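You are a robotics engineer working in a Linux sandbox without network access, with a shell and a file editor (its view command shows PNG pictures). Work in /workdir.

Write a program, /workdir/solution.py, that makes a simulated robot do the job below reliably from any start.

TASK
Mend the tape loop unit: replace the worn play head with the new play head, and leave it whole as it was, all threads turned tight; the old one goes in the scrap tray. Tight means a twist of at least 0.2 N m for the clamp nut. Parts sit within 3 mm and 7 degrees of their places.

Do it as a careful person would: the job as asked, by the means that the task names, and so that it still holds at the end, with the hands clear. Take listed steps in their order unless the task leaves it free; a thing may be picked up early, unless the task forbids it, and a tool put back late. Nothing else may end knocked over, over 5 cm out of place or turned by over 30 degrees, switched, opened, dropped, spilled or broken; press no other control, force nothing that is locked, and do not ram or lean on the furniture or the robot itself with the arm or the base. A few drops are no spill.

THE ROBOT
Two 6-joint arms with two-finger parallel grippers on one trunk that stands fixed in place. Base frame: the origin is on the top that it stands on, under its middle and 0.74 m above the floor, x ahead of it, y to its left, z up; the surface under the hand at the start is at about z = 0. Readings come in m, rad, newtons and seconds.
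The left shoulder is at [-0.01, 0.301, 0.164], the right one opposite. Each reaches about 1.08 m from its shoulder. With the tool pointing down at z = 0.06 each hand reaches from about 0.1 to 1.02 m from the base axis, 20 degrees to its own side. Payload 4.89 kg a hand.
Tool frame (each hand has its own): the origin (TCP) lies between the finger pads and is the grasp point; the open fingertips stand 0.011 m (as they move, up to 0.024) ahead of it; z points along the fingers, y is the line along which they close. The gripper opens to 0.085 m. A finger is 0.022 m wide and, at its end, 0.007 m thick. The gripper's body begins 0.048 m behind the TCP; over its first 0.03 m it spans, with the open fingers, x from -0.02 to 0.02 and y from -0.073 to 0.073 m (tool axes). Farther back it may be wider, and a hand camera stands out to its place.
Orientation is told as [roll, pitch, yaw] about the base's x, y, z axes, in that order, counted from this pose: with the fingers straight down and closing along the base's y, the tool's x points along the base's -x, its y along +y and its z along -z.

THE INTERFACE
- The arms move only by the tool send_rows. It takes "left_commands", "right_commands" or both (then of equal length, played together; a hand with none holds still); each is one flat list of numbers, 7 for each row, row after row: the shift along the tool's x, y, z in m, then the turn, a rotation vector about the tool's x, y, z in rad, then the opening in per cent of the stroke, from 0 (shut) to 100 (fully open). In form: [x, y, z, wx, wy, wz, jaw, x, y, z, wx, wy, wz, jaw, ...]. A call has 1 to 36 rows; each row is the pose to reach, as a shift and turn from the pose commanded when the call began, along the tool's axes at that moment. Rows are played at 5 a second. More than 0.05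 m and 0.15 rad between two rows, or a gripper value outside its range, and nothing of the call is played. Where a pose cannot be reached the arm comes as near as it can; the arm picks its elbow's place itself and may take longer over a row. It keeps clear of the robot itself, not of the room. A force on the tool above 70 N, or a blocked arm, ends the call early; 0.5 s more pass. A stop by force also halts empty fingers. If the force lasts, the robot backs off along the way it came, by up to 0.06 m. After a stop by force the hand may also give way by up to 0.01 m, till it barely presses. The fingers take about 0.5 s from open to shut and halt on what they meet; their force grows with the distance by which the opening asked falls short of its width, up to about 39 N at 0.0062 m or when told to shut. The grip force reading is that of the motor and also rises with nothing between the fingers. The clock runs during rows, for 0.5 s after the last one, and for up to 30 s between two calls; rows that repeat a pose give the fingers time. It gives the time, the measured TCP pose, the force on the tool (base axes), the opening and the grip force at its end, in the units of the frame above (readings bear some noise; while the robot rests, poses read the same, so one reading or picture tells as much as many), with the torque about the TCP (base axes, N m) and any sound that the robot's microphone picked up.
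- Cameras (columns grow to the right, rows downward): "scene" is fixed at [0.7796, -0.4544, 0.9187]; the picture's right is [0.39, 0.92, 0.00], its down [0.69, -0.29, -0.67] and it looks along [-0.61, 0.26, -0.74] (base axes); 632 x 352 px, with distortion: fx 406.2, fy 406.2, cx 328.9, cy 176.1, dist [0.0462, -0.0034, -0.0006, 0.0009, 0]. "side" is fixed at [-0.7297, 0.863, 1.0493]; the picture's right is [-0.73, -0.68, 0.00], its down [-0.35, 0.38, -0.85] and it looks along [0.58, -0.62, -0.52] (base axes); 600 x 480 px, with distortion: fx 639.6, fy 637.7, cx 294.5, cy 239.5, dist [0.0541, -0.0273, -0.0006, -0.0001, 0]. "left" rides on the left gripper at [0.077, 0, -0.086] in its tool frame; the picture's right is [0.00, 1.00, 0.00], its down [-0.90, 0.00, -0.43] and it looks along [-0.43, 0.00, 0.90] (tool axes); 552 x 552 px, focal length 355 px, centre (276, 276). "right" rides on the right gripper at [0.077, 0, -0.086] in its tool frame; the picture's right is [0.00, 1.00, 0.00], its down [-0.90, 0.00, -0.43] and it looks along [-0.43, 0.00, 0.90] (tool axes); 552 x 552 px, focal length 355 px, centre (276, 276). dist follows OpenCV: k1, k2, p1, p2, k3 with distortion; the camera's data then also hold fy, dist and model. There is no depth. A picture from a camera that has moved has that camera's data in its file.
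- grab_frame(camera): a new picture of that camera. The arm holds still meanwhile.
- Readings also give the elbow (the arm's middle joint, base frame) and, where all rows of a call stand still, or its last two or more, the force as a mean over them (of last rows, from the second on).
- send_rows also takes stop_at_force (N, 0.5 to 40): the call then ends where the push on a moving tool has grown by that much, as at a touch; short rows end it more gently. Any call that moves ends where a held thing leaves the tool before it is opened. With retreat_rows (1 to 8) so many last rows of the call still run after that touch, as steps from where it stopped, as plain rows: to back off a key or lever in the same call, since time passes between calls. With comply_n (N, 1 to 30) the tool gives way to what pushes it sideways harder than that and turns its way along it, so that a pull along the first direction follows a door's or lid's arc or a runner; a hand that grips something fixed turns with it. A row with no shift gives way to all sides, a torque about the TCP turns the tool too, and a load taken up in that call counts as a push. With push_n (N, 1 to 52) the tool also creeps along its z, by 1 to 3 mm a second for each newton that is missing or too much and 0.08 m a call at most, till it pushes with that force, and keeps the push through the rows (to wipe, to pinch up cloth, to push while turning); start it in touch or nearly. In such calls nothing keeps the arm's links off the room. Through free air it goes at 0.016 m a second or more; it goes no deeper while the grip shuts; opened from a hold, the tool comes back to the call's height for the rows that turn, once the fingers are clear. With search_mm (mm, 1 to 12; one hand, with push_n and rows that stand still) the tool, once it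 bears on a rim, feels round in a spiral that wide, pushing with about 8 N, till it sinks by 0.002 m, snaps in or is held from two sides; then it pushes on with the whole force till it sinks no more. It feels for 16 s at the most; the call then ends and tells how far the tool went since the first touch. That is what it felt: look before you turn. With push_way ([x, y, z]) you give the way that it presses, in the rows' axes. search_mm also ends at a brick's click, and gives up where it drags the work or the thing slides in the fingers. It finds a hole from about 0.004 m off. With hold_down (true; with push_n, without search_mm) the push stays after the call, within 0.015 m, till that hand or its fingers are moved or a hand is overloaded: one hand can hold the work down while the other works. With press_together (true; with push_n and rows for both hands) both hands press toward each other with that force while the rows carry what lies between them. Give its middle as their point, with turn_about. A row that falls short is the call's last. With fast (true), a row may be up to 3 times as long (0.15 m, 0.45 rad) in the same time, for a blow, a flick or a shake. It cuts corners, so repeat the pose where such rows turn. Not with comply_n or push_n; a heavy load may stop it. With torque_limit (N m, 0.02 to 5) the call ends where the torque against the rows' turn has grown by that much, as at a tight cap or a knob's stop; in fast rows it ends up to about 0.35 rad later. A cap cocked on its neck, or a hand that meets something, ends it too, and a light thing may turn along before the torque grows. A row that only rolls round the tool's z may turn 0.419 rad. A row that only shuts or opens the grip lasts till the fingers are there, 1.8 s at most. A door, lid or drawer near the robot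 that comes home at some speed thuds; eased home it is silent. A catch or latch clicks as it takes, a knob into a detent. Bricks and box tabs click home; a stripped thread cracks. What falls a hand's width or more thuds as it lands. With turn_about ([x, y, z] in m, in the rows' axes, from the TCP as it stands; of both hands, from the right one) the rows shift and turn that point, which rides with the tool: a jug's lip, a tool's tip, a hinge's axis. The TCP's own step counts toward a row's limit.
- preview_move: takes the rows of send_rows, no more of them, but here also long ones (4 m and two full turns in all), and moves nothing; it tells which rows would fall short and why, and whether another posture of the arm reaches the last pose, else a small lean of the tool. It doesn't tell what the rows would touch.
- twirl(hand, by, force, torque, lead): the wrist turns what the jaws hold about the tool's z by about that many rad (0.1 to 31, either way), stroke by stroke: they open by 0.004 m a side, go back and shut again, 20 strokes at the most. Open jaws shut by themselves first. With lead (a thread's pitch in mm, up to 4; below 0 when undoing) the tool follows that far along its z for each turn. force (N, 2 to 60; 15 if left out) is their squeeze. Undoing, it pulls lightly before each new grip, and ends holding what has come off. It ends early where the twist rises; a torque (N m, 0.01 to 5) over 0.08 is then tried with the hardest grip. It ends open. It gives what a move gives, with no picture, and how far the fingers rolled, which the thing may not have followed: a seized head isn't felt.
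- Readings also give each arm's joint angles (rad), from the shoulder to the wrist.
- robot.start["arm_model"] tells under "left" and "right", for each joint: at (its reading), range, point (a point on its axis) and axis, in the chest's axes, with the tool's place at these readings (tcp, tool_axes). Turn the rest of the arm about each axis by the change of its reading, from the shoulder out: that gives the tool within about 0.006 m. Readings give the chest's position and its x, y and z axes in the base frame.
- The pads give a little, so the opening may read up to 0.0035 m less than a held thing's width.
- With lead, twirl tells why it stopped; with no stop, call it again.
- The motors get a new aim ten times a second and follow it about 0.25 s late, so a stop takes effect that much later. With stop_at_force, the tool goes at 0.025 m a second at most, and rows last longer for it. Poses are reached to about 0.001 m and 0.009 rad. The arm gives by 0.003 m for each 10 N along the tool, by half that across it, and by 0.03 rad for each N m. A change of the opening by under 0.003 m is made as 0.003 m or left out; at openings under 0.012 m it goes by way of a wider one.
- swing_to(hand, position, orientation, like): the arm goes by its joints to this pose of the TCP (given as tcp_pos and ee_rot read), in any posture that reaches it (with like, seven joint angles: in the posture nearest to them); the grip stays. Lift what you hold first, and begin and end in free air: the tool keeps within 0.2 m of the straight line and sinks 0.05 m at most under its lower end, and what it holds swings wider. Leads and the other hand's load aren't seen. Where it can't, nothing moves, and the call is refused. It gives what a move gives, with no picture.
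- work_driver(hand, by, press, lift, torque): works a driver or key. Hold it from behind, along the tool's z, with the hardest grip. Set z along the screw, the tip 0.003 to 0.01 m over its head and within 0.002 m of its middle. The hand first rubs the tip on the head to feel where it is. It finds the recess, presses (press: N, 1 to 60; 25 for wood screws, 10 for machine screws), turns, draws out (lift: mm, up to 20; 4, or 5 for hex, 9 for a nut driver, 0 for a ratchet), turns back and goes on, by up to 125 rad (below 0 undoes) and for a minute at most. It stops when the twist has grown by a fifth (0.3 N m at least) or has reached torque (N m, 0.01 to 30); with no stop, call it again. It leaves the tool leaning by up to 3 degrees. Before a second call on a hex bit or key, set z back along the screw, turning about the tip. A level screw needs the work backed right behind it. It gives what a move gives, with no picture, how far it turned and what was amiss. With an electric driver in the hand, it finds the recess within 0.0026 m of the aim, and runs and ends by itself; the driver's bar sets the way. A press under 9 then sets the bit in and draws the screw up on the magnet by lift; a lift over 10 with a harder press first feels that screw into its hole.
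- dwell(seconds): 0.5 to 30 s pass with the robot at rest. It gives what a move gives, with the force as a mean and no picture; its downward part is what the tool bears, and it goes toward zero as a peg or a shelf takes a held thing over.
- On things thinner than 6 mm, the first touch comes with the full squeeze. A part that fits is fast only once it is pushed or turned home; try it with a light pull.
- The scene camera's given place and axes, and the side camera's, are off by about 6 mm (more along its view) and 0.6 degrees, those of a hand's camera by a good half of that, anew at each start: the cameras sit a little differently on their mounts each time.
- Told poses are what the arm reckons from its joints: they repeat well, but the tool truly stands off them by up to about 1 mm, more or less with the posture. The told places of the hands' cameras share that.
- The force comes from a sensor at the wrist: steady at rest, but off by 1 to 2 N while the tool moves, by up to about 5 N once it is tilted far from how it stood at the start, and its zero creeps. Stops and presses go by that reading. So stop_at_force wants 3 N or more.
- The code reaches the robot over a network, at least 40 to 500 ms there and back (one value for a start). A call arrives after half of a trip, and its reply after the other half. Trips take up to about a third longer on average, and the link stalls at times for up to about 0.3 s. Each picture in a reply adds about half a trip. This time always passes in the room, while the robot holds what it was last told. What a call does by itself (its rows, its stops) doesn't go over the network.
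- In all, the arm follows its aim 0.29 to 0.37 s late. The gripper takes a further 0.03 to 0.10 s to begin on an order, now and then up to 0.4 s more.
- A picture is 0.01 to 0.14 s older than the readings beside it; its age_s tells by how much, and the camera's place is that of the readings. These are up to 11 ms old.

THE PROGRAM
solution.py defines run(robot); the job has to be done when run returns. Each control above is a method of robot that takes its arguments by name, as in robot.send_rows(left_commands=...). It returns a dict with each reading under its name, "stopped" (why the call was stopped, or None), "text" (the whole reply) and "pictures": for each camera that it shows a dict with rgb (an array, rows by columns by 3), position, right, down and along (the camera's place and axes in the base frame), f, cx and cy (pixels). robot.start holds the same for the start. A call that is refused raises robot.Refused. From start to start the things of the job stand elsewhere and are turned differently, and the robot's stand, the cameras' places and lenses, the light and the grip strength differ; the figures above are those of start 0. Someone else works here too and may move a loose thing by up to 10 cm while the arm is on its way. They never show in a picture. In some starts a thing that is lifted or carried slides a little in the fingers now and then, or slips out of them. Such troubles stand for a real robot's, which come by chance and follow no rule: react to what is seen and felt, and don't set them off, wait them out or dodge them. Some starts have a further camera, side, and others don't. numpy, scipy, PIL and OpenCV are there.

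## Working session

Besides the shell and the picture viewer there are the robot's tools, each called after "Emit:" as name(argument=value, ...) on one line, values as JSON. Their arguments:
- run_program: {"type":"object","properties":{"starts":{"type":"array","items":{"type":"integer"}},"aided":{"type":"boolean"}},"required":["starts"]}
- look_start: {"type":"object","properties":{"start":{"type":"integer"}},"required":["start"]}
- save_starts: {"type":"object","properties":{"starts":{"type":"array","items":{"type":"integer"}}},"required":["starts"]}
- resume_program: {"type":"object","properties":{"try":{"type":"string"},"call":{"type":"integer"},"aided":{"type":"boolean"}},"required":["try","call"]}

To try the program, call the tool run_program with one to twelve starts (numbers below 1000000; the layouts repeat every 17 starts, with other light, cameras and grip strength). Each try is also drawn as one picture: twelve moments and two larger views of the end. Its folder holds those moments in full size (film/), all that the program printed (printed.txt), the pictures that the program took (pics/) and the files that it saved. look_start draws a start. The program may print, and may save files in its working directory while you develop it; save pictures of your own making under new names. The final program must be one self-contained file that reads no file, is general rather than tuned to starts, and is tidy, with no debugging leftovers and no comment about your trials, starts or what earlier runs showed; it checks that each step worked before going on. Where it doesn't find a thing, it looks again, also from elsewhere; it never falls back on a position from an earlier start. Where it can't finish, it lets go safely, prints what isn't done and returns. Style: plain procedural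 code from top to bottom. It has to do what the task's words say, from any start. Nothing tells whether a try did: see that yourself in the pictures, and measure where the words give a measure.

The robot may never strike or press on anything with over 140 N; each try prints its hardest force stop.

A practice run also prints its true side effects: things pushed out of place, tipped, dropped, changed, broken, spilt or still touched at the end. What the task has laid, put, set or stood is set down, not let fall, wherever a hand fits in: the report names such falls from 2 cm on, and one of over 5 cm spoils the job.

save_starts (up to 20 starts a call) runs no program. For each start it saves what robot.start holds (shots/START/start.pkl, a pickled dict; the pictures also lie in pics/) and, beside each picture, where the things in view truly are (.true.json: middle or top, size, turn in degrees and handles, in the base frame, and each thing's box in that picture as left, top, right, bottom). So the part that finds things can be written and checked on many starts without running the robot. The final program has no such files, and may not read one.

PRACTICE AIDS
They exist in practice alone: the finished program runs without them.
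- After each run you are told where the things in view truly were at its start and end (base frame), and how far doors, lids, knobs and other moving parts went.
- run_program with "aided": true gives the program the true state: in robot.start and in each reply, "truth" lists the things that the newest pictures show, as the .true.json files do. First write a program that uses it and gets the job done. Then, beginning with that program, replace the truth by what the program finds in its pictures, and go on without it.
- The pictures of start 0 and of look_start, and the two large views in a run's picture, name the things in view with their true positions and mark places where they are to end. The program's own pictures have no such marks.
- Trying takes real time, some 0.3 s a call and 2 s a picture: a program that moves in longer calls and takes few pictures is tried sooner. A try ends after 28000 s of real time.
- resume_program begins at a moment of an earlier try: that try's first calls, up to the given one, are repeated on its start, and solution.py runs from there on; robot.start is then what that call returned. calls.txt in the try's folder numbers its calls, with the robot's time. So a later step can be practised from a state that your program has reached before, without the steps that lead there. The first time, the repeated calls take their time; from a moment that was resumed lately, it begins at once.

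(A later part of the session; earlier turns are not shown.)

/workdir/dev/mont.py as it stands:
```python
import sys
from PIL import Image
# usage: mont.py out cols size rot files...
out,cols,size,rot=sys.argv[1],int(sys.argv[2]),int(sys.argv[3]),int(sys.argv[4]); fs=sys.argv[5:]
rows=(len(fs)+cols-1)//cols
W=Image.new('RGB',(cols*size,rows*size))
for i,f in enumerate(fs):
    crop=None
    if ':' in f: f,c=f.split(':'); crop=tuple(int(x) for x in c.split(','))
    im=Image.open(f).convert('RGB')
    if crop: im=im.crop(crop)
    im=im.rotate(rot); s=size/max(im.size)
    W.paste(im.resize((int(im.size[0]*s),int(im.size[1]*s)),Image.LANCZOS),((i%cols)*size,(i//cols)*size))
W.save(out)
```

View /tmp/a.png

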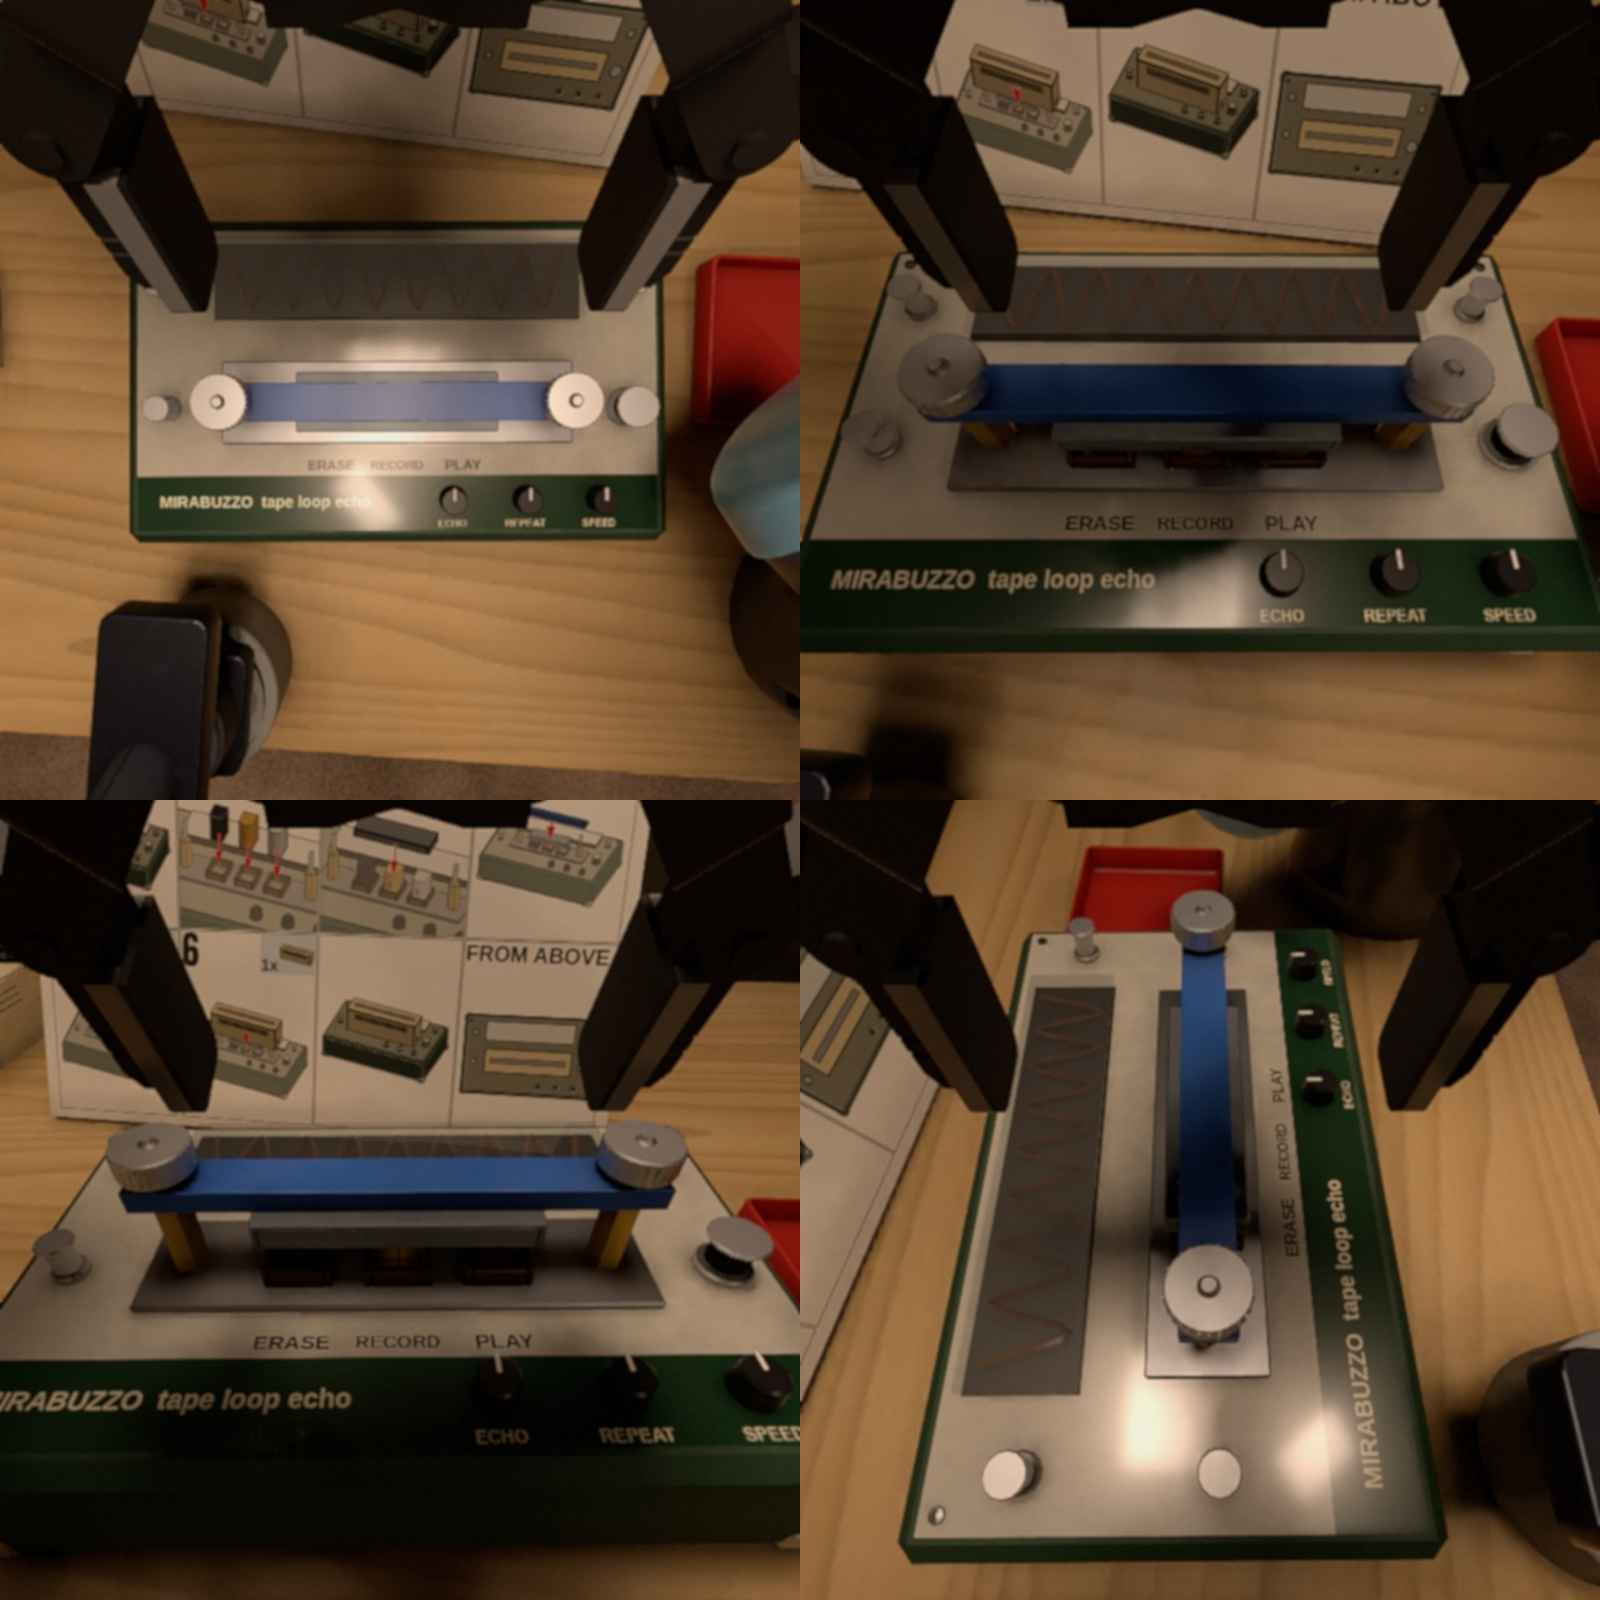

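View /tmp/b.png

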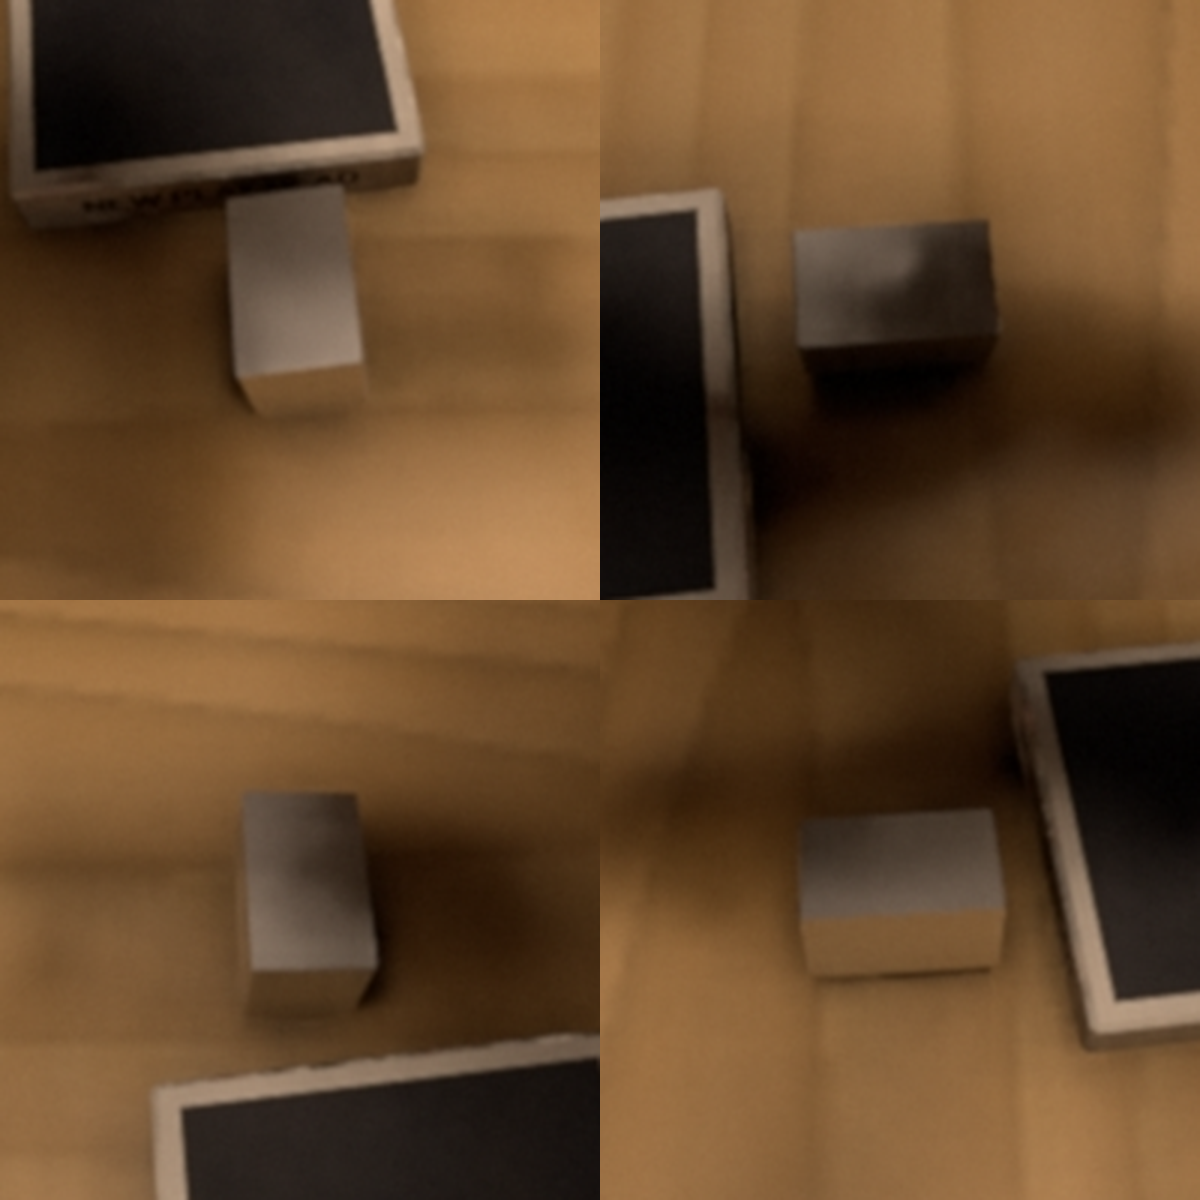

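View /tmp/c.png

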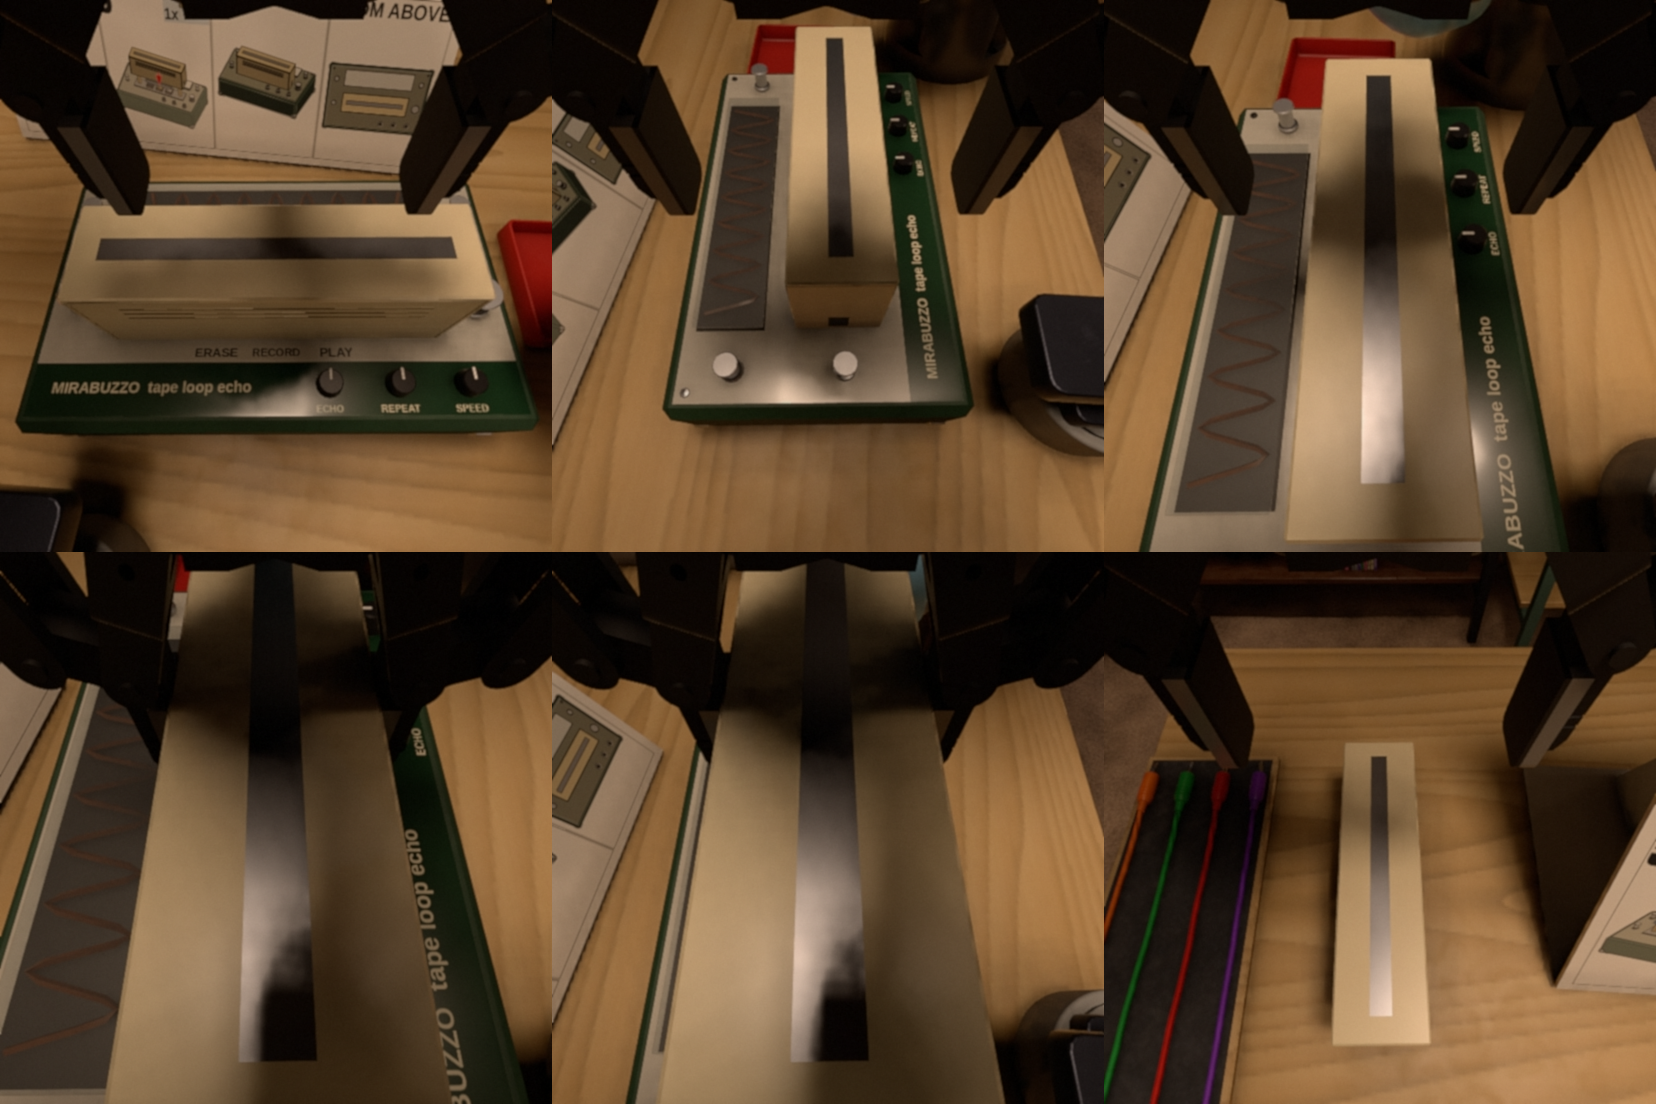

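```bash
cd /workdir; cat > dev/base.py <<'EOF'
import numpy as np, cv2, pickle, time
from scipy.spatial.transform import Rotation as Rot
R0=np.diag([-1.,1,-1])
S={}
def rpy(r,p,y): return Rot.from_euler('xyz',[r,p,y]).as_matrix()@R0
def note(r):
    S['last']=r
    return r
def pose(h,r=None):
    r=r or S['last']
    return np.array(r[h+'_tcp_pos'],float), rpy(*r[h+'_ee_rot'])
def init(robot):
    S['robot']=robot; S['last']=robot.start
    S['jaw']={h:min(100,100*robot.start[h+'_grip_width']/0.085) for h in ('left','right')}
    S['cmd']={h:pose(h) for h in ('left','right')}
def show(h,tag,r):
    pe,Re=pose(h,r); pc,Rc=S['cmd'][h]
    print(h[0],tag,'at',np.round(pe*1000,1).tolist(),'err',np.round((pe-pc)*1000,1).tolist(),np.round(Rot.from_matrix(Re@Rc.T).as_rotvec()*1000).tolist(),'F',r[h+'_force'],'T',r[h+'_ft_torque'],'w',r[h+'_grip_width'],r[h+'_grasp_force'],'t',r['time'],r['stopped'] or '',[l for l in r['text'].split('\n') if not l.startswith(('left','right','time','chest','stopped'))] or '')
def move(h,p=None,R=None,jaw=None,step=0.04,rstep=0.12,hold=0,**kw):
    robot=S['robot']
    if jaw is not None: S['jaw'][h]=jaw
    while True:
        p0,Rc=S['cmd'][h]
        pt=p0 if p is None else np.array(p,float); Rt=Rc if R is None else R
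        d=Rc.T@(pt-p0); w=Rot.from_matrix(Rc.T@Rt).as_rotvec()
        n=max(1,int(np.ceil(max(np.linalg.norm(d)/step,np.linalg.norm(w)/rstep))))
        m=min(n,36-hold)
        rows=[]
        for i in list(range(1,m+1))+[m]*hold: rows+=list(d*i/n)+list(w*i/n)+[S['jaw'][h]]
        r=note(robot.send_rows(**{h+'_commands':[float(x) for x in rows]},**kw))
        S['cmd'][h]=(p0+Rc@d*m/n,Rc@Rot.from_rotvec(w*m/n).as_matrix())
        if m==n or r['stopped']: break
    show(h,'move',r)
    if r['stopped'] or 'push_n' in kw or 'comply_n' in kw: S['cmd'][h]=pose(h)
    return r
def twirl(h,**kw):
    r=note(S['robot'].twirl(hand=h,**kw)); show(h,'twirl %s'%kw,r); print('   rot',r[h+'_ee_rot'],[ (k,v) for k,v in r.items() if not k.startswith(('left_','right','chest','text','truth','pictures'))])
    S['cmd'][h]=pose(h); return r
CAM_P=np.array([0.077,0,-0.086]); CAM_A=np.array([-0.4307,0,0.9025])
def shot(h,name=None):
    r=S['robot'].grab_frame(camera=h)
    S['shot']=r
    pic=r['pictures'][h]
    if name:
        cv2.imwrite(name+'.png',pic['rgb'][:,:,::-1])
        pickle.dump(dict(r,last={k:v for k,v in S['last'].items() if k!='pictures'}),open(name+'.pkl','wb'))
    return pic
def look(h,target,dist,R,name=None):
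    c=np.array(target)-dist*(R@CAM_A)
    move(h,c-R@CAM_P,R)
    return shot(h,name)
def truth(name,r=None):
    for t in (r or S['robot'].start)['truth']:
        if t['name']==name: return t
def tr(*names):
    for t in S['shot'].get('truth',[]):
        if any(n in t['name'] for n in names): print('    TRUE',t['name'],t.get('centre'),t.get('size'),t.get('yaw'),t.get('tilt'),t.get('foot_top_z'))
EOF
cat > dev/e3.py <<'EOF'
def run(robot):
    init(robot)
    h='left'
    yaw=np.radians(4); R=rpy(0,0,yaw-np.pi/2)
    rng=np.random.default_rng(0)
    for k in range(6):
        move(h,np.array([0.22,0,0.25])+rng.uniform(-.04,.04,3),R)
    p=S['cmd'][h][0]
    for k in range(1,9): move(h,p+[0.0003*k,0,0],R)
    for k in range(3): move(h,None,R)
    for k,n in enumerate([np.array([0.1785,-0.031,0.143]),np.array([0.1895,-0.187,0.143])]):
        move(h,n+[0,0,0.04],R,jaw=50); shot(h,f'nut{k}_a')
        move(h,n,R,step=0.015); shot(h,f'nut{k}_b')
        for i in range(6):
            r=twirl(h,by=-20,force=25,lead=-1.0)
            shot(h,f'nut{k}_c{i}'); tr('nut')
            if i==0: print(r['text'])
            if 'came off' in r['text'] or 'come off' in r['text'] or r[h+'_grasp_force']>5: break
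        return
EOF
cat dev/base.py dev/e3.py > solution.py
```

```text
(no output)
```

Emit:
resume_program(try="003_start0", call=36, aided=true)

```text
start 0: the program ran to its end; ended at 264 s after 27 calls; force stops 0; side effects: echo nut0 is still touched; picture: runs/004_start0/film.png
truly, at the start (base frame, m): tape loop unit middle [0.196, -0.108, 0.066], turned -86.0 degrees; new play head middle [0.16, 0.183, 0.011], turned -86.0 degrees; head cover middle [0.184, -0.109, 0.105], turned -86.0 degrees; echo scrap top [0.24, -0.363, 0.004], turned -89.0 degrees; echo leaflet middle [0.463, -0.039, 0.133], turned -94.0 degrees; red kids t-shirt middle [0.452, -0.618, 0.044], its own corners (two of the hem, then the upper outer ends) [[0.446, -0.558, 0.01], [0.46, -0.619, 0.006], [0.349, -0.661, 0.005], [0.534, -0.571, 0.005]], the middle of its top edge [0.422, -0.663, 0.009], 16% lying open; merch bin middle [0.44, -0.613, 0.043], turned -90.0 degrees
truly, at the end (base frame, m): tape loop unit middle [0.196, -0.108, 0.066], turned -86.0 degrees; new play head middle [0.16, 0.183, 0.011], turned -86.0 degrees; head shield middle [0.184, -0.109, 0.103], turned -86.0 degrees; clamp bar middle [0.184, -0.109, 0.113], turned -86.0 degrees; clamp nut middle [0.178, -0.032, 0.135], turned -84.0 degrees; clamp nut middle [0.189, -0.187, 0.124], turned -86.0 degrees; head cover middle [0.45, 0.3, 0.033], turned 0.0 degrees; echo scrap top [0.24, -0.363, 0.004], turned -89.0 degrees; spare head pad middle [0.22, 0.2, 0.006], turned -83.0 degrees; echo leaflet middle [0.463, -0.039, 0.133], turned -94.0 degrees; red kids t-shirt middle [0.452, -0.618, 0.044], its own corners (two of the hem, then the upper outer ends) [[0.446, -0.558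, 0.01], [0.46, -0.619, 0.006], [0.349, -0.661, 0.005], [0.534, -0.571, 0.005]], the middle of its top edge [0.422, -0.663, 0.009], 16% lying open; merch bin middle [0.44, -0.613, 0.043], turned -90.0 degrees; scrap tray middle [0.24, -0.363, 0.011], turned -89.0 degrees
 0.1] [2.0, 1.0, -0.0] F [-0.4, -1.0, 0.0] T [0.18, -0.09, 0.0] w 0.0852 0.0 t 70.5  
l move at [178.6, -30.8, 183.1] err [0.1, 0.2, 0.1] [3.0, 0.0, -0.0] F [0.2, -0.3, -0.3] T [0.07, 0.02, 0.02] w 0.0428 0.1 t 71.9  
l move at [178.7, -31.0, 143.3] err [0.2, 0.0, 0.3] [2.0, 1.0, -0.0] F [0.2, -0.6, 0.0] T [0.11, 0.02, 0.02] w 0.0428 0.0 t 73.5  
l twirl {'by': -20, 'force': 25, 'lead': -1.0} at [177.9, -30.7, 144.8] err [-0.6, 0.3, 1.8] [5.0, -18.0, -3126.0] F [-0.7, -0.4, -0.4] T [0.09, -0.12, 0.01] w 0.0376 0.0 t 136.3  ['fingers rolled: -12.584', 'strokes: 6']
   rot [-0.002, 0.012, 1.656] [('stopped', None), ('time', 136.3), ('fingers rolled', -12.584), ('strokes', 6)]
    TRUE clamp nut [0.178, -0.031, 0.126] [0.025, 0.025, 0.013] -85.0 0 [0.119, 0.132]
time: 136.3
left_tcp_pos: [0.1779, -0.0307, 0.1448]
left_ee_rot: [-0.002, 0.012, 1.656]
left_force: [-0.7, -0.4, -0.4]
left_mean force: [-0.56, -0.48, -0.39]
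left_ft_torque: [0.09, -0.12, 0.01]
left_grip_width: 0.0376
left_grasp_force: 0.0
left_joint angles: [1.021, 0.019, 0.0, 2.098, 2.128, 1.567, 2.677]
left_elbow: [0.058, 0.41, 0.5891]
right_tcp_pos: [0.4587, -0.602, 0.3546]
right_ee_rot: [0.0, 0.002, -0.002]
right_force: [0.0, 0.1, 0.1]
right_mean force: [-0.05, 0.1, -0.11]
right_ft_torque: [-0.01, 0.01, -0.01]
right_grip_width: 0.0852
right_grasp_force: 0.0
right_joint angles: [-0.738, -0.175, 0.0, 1.71, 1.534, 1.571, -0.738]
right_elbow: [0.0099, -0.365, 0.583]
chest position: [-0.0, -0.0001, 0.164]
chest axes: [[1.0, 0.0, 0.0], [0.0, 1.0, 0.0], [0.0, 0.0, 1.0]]
fingers rolled: -12.584
strokes: 6
l twirl {'by': -20, 'force': 25, 'lead': -1.0} at [177.6, -31.1, 146.8] err [-0.3, -0.4, 2.0] [7.0, -18.0, 4.0] F [-0.6, -0.4, -0.5] T [0.08, -0.08, 0.0] w 0.0376 0.0 t 200.9  ['fingers rolled: -12.566', 'strokes: 5']
   rot [-0.021, 0.007, 1.66] [('stopped', None), ('time', 200.9), ('fingers rolled', -12.566), ('strokes', 5)]
    TRUE clamp nut [0.178, -0.031, 0.128] [0.025, 0.025, 0.013] -84.0 0 [0.121, 0.134]
l twirl {'by': -20, 'force': 25, 'lead': -1.0} at [178.0, -31.0, 153.5] err [0.4, 0.1, 6.7] [4.0, 11.0, -3.0] F [-0.3, 0.0, -0.6] T [0.01, -0.06, 0.0] w 0.0248 39.2 t 263.4 it has come off its thread and is still held ['fingers rolled: -12.566', 'strokes: 5']
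   rot [-0.01, 0.002, 1.657] [('stopped', 'it has come off its thread and is still held'), ('time', 263.4), ('fingers rolled', -12.566), ('strokes', 5)]
    TRUE clamp nut [0.178, -0.032, 0.135] [0.025, 0.025, 0.013] -84.0 0 [0.129, 0.142]
```

```bash
cd /workdir/runs/004_start0; head -20 printed.txt | cut -c1-200; cat calls.txt | tail -12;  python3 ../../dev/mont.py /tmp/c.png 3 552 180 nut0_a.png nut0_b.png nut0_c0.png nut0_c1.png nut0_c2.png
```

```text
l move at [231.4, -18.4, 213.8] err [0.4, 0.0, 0.5] [-2.0, 4.0, -0.0] F [-0.3, -0.1, 0.3] T [0.03, -0.07, -0.01] w 0.0852 0.2 t 52.9  
l move at [181.9, 25.3, 283.7] err [0.6, 0.2, 0.7] [-0.0, -0.0, -0.0] F [-0.1, -0.2, 0.0] T [0.06, -0.03, 0.0] w 0.0852 0.0 t 54.3  
l move at [228.6, 18.3, 254.2] err [0.1, -0.1, 0.7] [4.0, 4.0, -0.0] F [-0.6, -0.3, -0.4] T [0.04, -0.11, 0.0] w 0.0852 0.0 t 55.5  
l move at [255.1, 25.5, 210.1] err [0.3, 0.2, -0.1] [2.0, 4.0, -0.0] F [-0.4, -0.1, 0.0] T [0.02, -0.06, 0.01] w 0.0852 0.1 t 56.7  
l move at [248.8, -37.8, 268.5] err [0.2, -0.5, 0.1] [3.0, 0.0, -0.0] F [-0.2, 0.1, -0.3] T [0.01, -0.03, 0.0] w 0.0852 0.1 t 58.1  
l move at [194.4, 28.6, 253.4] err [0.3, -0.5, 0.1] [-0.0, -0.0, -0.0] F [0.1, 0.1, 0.2] T [0.0, -0.01, 0.0] w 0.0852 0.0 t 59.5  
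l move at [194.5, 28.4, 253.5] err [0.1, -0.7, 0.2] [2.0, 1.0, -0.0] F [0.2, 0.0, 0.3] T [0.0, 0.01, 0.0] w 0.0852 0.0 t 60.5  
l move at [194.9, 29.2, 253.4] err [0.2, 0.1, 0.1] [2.0, 1.0, -0.0] F [-0.3, -0.1, 0.3] T [0.03, -0.07, 0.0] w 0.0852 0.0 t 61.5  
l move at [194.9, 29.2, 253.4] err [-0.1, 0.1, 0.1] [2.0, 1.0, -0.0] F [-0.1, -0.1, 0.0] T [0.04, -0.05, 0.0] w 0.0852 0.1 t 62.5  
l move at [195.8, 28.7, 253.5] err [0.5, -0.4, 0.2] [2.0, 1.0, -0.0] F [-0.5, -0.2, 0.2] T [0.06, -0.1, -0.01] w 0.0852 0.1 t 63.5  
l move at [195.7, 28.7, 253.5] err [0.1, -0.4, 0.2] [2.0, 1.0, -0.0] F [-0.1, -0.4, 0.1] T [0.09, -0.05, 0.0] w 0.0852 0.0 t 64.5  
l move at [195.7, 28.7, 253.5] err [-0.2, -0.4, 0.2] [2.0, 1.0, -0.0] F [-0.4, -0.3, 0.2] T [0.07, -0.07, -0.01] w 0.0852 0.0 t 65.5  
l move at [196.9, 28.2, 253.5] err [0.7, -0.9, 0.2] [2.0, 1.0, -0.0] F [-0.3, -0.8, -0.1] T [0.14, -0.07, 0.0] w 0.0852 0.1 t 66.5  
l move at [196.9, 28.2, 253.4] err [0.4, -0.9, 0.1] [2.0, 1.0, -0.0] F [-0.3, -0.8, 0.1] T [0.15, -0.08, 0.0] w 0.0852 0.0 t 67.5  
l move at [196.9, 28.2, 253.4] err [0.4, -0.9, 0.1] [2.0, 1.0, -0.0] F [-0.6, -0.8, -0.3] T [0.14, -0.11, 0.01] w 0.0852 0.0 t 68.5  
l move at [196.9, 28.2, 253.4] err [0.4, -0.9, 0.1] [2.0, 1.0, -0.0] F [-0.4, -0.8, -0.1] T [0.15, -0.08, 0.0] w 0.0852 0.0 t 69.5  
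l move at [196.9, 28.2, 253.4] err [0.4, -0.9, 0.1] [2.0, 1.0, -0.0] F [-0.4, -1.0, 0.0] T [0.18, -0.09, 0.0] w 0.0852 0.0 t 70.5  
l move at [178.6, -30.8, 183.1] err [0.1, 0.2, 0.1] [3.0, 0.0, -0.0] F [0.2, -0.3, -0.3] T [0.07, 0.02, 0.02] w 0.0428 0.1 t 71.9  
l move at [178.7, -31.0, 143.3] err [0.2, 0.0, 0.3] [2.0, 1.0, -0.0] F [0.2, -0.6, 0.0] T [0.11, 0.02, 0.02] w 0.0428 0.0 t 73.5  
l twirl {'by': -20, 'force': 25, 'lead': -1.0} at [177.9, -30.7, 144.8] err [-0.6, 0.3, 1.8] [5.0, -18.0, -3126.0] F [-0.7, -0.4, -0.4] T [0.09, -0.12, 0.01] w 0.0376 0.0 t 136.3  ['fingers rolled: -1
52 69.5 s send_rows
53 70.5 s send_rows
54 71.9 s send_rows
55 72.0 s grab_frame
56 73.5 s send_rows
57 73.6 s grab_frame
58 136.3 s twirl
59 136.4 s grab_frame
60 200.9 s twirl
61 201.1 s grab_frame
62 263.4 s twirl
63 263.5 s grab_frame
```

View /tmp/c.png

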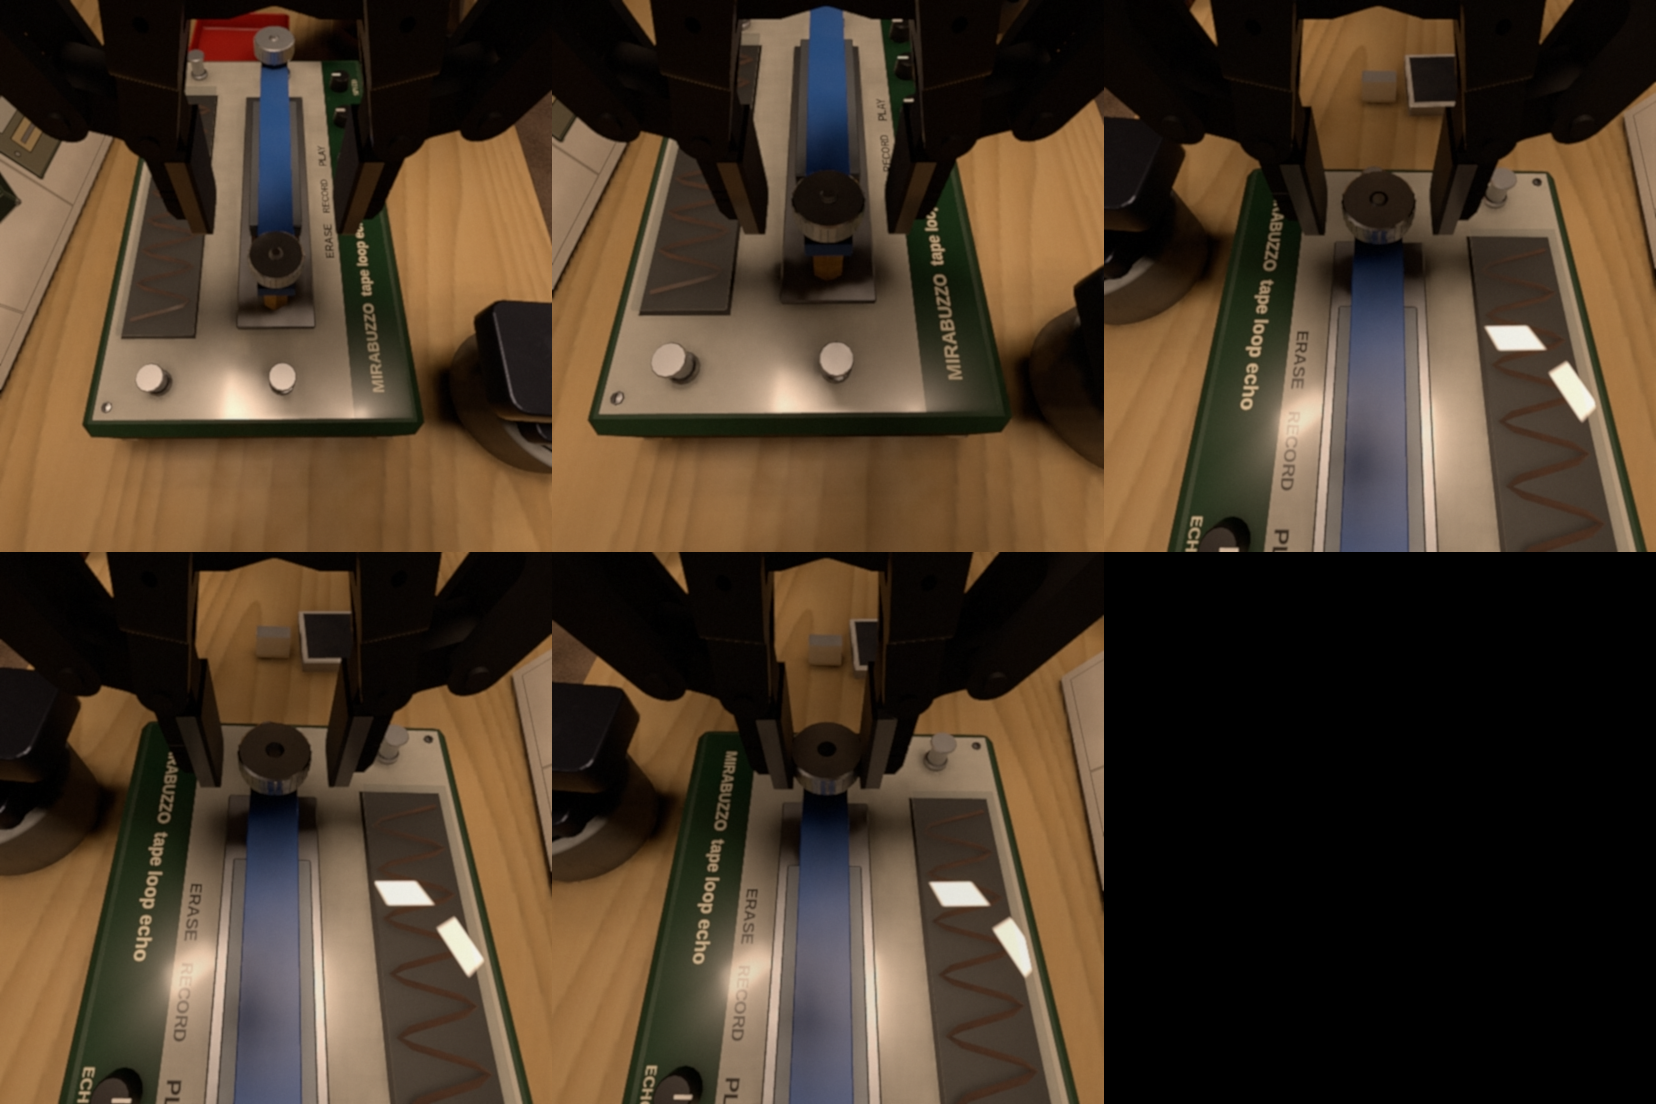

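```bash
cd /workdir; cat >> dev/base.py <<'EOF'
def setdown(h,P,R,name,jaw=60):
    p=S['cmd'][h][0]
    move(h,[P[0],P[1],p[2]],R)
    move(h,np.array(P)+[0,0,0.008],R)
    r=move(h,np.array(P)+[0,0,-0.006],R,stop_at_force=4,step=0.002)
    shot(h,name+'_down')
    move(h,jaw=jaw,hold=2)
    move(h,S['cmd'][h][0]+[0,0,0.05],R); shot(h,name+'_left')
    move(h,[P[0],P[1],0.2],R)
EOF
cat > dev/e4.py <<'EOF'
def run(robot):
    init(robot)
    h='left'; S['jaw'][h]=0
    yaw=np.radians(4); R=rpy(0,0,yaw-np.pi/2); R2=rpy(0,0,yaw+np.pi/2); Rz=rpy(0,0,0)
    move(h,[0.178,-0.031,0.19],R2,step=0.01); shot(h,'n0_up')
    move(h,None,Rz)
    setdown(h,[0.33,0.26,0.026],Rz,'n0')
    n=np.array([0.1895,-0.187,0.143])
    move(h,n+[0,0,0.05],R,jaw=50)
    move(h,n,R,step=0.015)
    for i in range(3):
        r=twirl(h,by=-31,force=25,lead=-1.0)
        shot(h,f'nut1_c{i}'); tr('nut')
        if r['stopped']: break
    S['jaw'][h]=0
    move(h,S['cmd'][h][0]+[0,0,0.04],step=0.01)
    move(h,None,Rz)
    setdown(h,[0.33,0.33,0.026],Rz,'n1')
    c=np.array([0.184,-0.109,0.113])
    move(h,c+[0,0,0.09],R,jaw=100); shot(h,'bar_a')
    look(h,c,0.18,rpy(0,0,yaw),'bar_b')
    move(h,c+[0,0,0.09],R,jaw=50)
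    move(h,[c[0],c[1],0.1085+0.0245],R,step=0.015)
    move(h,jaw=0,hold=3); shot(h,'bar_c')
    for dz in (0.004,0.004,0.01,0.02,0.02): move(h,S['cmd'][h][0]+[0,0,dz],step=0.005)
    shot(h,'bar_d'); tr('bar','shield')
    move(h,[0.25,0.1,0.2],R)
    setdown(h,[0.30,0.11,0.025],R,'bar'); tr('bar')
    look(h,c,0.18,rpy(0,0,yaw),'sh_a')
    look(h,c,0.18,rpy(0,-0.5,yaw),'sh_b')
    move(h,c+[0,0,0.09],R,jaw=60); shot(h,'sh_c')
    move(h,[c[0],c[1],0.097+0.023],R,step=0.015)
    move(h,jaw=0,hold=3); shot(h,'sh_d')
    for dz in (0.004,0.004,0.01,0.02,0.03): move(h,S['cmd'][h][0]+[0,0,dz],step=0.005)
    shot(h,'sh_e'); tr('shield','head')
    setdown(h,[0.25,0.32,0.024],Rz,'sh'); tr('shield')
    move(h,[0.22,0,0.2],Rz,jaw=100)
    c=np.array([0.184,-0.109,0.09])
    look(h,c,0.15,rpy(0,0,yaw),'hd_a'); tr('head')
    look(h,c,0.15,rpy(0,-0.6,yaw),'hd_b')
    look(h,c,0.18,rpy(0,0.44,yaw),'hd_c')
    look(h,c+[0,-0.03,0],0.16,R,'hd_d')
    move(h,None,R)
EOF
cat dev/base.py dev/e4.py > solution.py
```

```text
(no output)
```

Emit:
resume_program(try="004_start0", call=62, aided=true)

```text
start 0: the program ran to its end; ended at 385 s after 81 calls; force stops 0; side effects: echo leaflet on the floor; picture: runs/005_start0/film.png
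truly, at the start (base frame, m): tape loop unit middle [0.196, -0.108, 0.066], turned -86.0 degrees; new play head middle [0.16, 0.183, 0.011], turned -86.0 degrees; head cover middle [0.184, -0.109, 0.105], turned -86.0 degrees; echo scrap top [0.24, -0.363, 0.004], turned -89.0 degrees; echo leaflet middle [0.463, -0.039, 0.133], turned -94.0 degrees; red kids t-shirt middle [0.452, -0.618, 0.044], its own corners (two of the hem, then the upper outer ends) [[0.446, -0.558, 0.01], [0.46, -0.619, 0.006], [0.349, -0.661, 0.005], [0.534, -0.571, 0.005]], the middle of its top edge [0.422, -0.663, 0.009], 16% lying open; merch bin middle [0.44, -0.613, 0.043], turned -90.0 degrees
truly, at the end (base frame, m): tape loop unit middle [0.192, -0.107, 0.066], turned -86.0 degrees; erase head middle [0.177, -0.072, 0.091], turned -86.0 degrees; new play head middle [0.16, 0.183, 0.011], turned -86.0 degrees; head shield middle [0.179, -0.108, 0.103], turned -86.0 degrees; clamp bar middle [0.18, -0.108, 0.113], turned -87.0 degrees; clamp nut middle [0.33, 0.259, 0.007], turned -179.0 degrees; clamp nut middle [0.185, -0.186, 0.124], turned -85.0 degrees; head cover middle [0.45, 0.3, 0.033], turned 0.0 degrees; echo scrap top [0.24, -0.363, 0.004], turned -89.0 degrees; red kids t-shirt middle [0.452, -0.618, 0.044], its own corners (two of the hem, then the upper outer ends) [[0.446, -0.558, 0.01], [0.46, -0.619, 0.006], [0.349, -0.661, 0.005], [0.534, -0.571, 0.005]], the middle of its top edge [0.422, -0.663, 0.009], 16% lying open; scrap tray middle [0.24, -0.363, 0.011], turned -89.0 degrees; merch bin middle [0.44, -0.613, 0.043], turned -90.0 degrees; spare head pad middle [0.22, 0.2, 0.006], turned -83.0 degrees
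[0.076, 0.106]
    TRUE new play head [0.16, 0.183, 0.011] [0.018, 0.022, 0.03] -86.0 90 [-0.001, 0.023]
    TRUE head shield [0.179, -0.108, 0.103] [0.097, 0.029, 0.011] -86.0 0 [0.097, 0.108]
    TRUE head cover [0.45, 0.3, 0.033] [0.197, 0.052, 0.065] 0.0 0 [0.0, 0.065]
    TRUE spare head pad [0.22, 0.2, 0.006] [0.07, 0.07, 0.012] -83.0 0 [0.0, 0.012]
l move at [249.5, 319.9, 185.2] err [-0.5, -0.1, -0.5] [0.0, -4.0, 2.0] F [-0.8, -0.1, -0.2] T [0.03, -0.12, 0.0] w 0.0 31.5 t 363.3  
l move at [250.4, 320.1, 114.7] err [0.4, 0.1, 82.7] [-0.0, 2.0, 2.0] F [-0.9, 0.0, -0.2] T [0.02, -0.13, 0.02] w 0.0 31.3 t 364.5  
l move at [249.3, 320.4, 113.7] err [-0.7, 0.4, 95.7] [2.0, -0.0, 0.0] F [-0.5, 0.0, -0.6] T [0.01, -0.09, 0.02] w 0.0 31.6 t 365.9  
l move at [249.3, 320.4, 113.7] err [-0.7, 0.4, 95.7] [2.0, -0.0, 0.0] F [-0.4, -0.4, -0.4] T [0.06, -0.08, 0.02] w 0.0516 0.1 t 367.9  
l move at [250.2, 320.1, 164.2] err [0.2, 0.1, 96.2] [2.0, -2.0, 2.0] F [-0.2, -0.3, -0.8] T [0.06, -0.05, 0.01] w 0.0516 0.1 t 369.1  
l move at [249.7, 320.0, 295.6] err [-0.3, 0.0, 95.6] [2.0, -2.0, 2.0] F [0.2, -0.1, -0.6] T [0.05, 0.01, 0.0] w 0.0516 0.0 t 370.9  
    TRUE head shield [0.179, -0.108, 0.103] [0.097, 0.029, 0.011] -86.0 0 [0.097, 0.108]
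l move at [219.5, -0.5, 295.8] err [-0.5, -0.5, 95.8] [5.0, -1.0, 0.0] F [0.1, 0.1, -0.3] T [-0.02, 0.0, 0.01] w 0.0852 0.1 t 373.6  
l move at [196.1, -108.2, 234.6] err [-0.3, -0.1, 95.2] [2.0, 5.0, 0.0] F [-0.3, 0.4, 0.2] T [-0.05, -0.06, 0.0] w 0.0852 0.0 t 375.1  
    TRUE erase head [0.177, -0.072, 0.091] [0.018, 0.022, 0.03] -86.0 0 [0.076, 0.106]
    TRUE new play head [0.16, 0.183, 0.011] [0.018, 0.022, 0.03] -86.0 90 [-0.001, 0.023]
    TRUE head shield [0.179, -0.108, 0.103] [0.097, 0.029, 0.011] -86.0 0 [0.097, 0.108]
    TRUE head cover [0.45, 0.3, 0.033] [0.197, 0.052, 0.065] 0.0 0 [0.0, 0.065]
    TRUE spare head pad [0.22, 0.2, 0.006] [0.07, 0.07, 0.012] -83.0 0 [0.0, 0.012]
l move at [166.9, -110.2, 233.2] err [0.5, 0.0, 95.5] [-2.0, 1.0, 0.0] F [-0.6, -0.7, -0.2] T [0.13, -0.1, 0.06] w 0.0852 0.2 t 377.1  
l move at [216.1, -106.4, 255.5] err [0.1, 0.4, 96.1] [-3.0, -0.0, -1.0] F [0.1, -0.3, -0.3] T [0.05, 0.0, -0.01] w 0.0852 0.0 t 380.0  
l move at [185.0, -147.4, 244.1] err [0.4, -0.3, 95.7] [1.0, 0.0, -2.0] F [-0.4, 0.2, -0.6] T [-0.01, -0.06, 0.0] w 0.0852 0.2 t 383.8  
l move at [184.9, -147.3, 244.1] err [0.3, -0.2, 95.7] [1.0, 0.0, -0.0] F [0.0, 0.4, -0.3] T [-0.03, 0.0, 0.0] w 0.0852 0.0 t 385.1
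```

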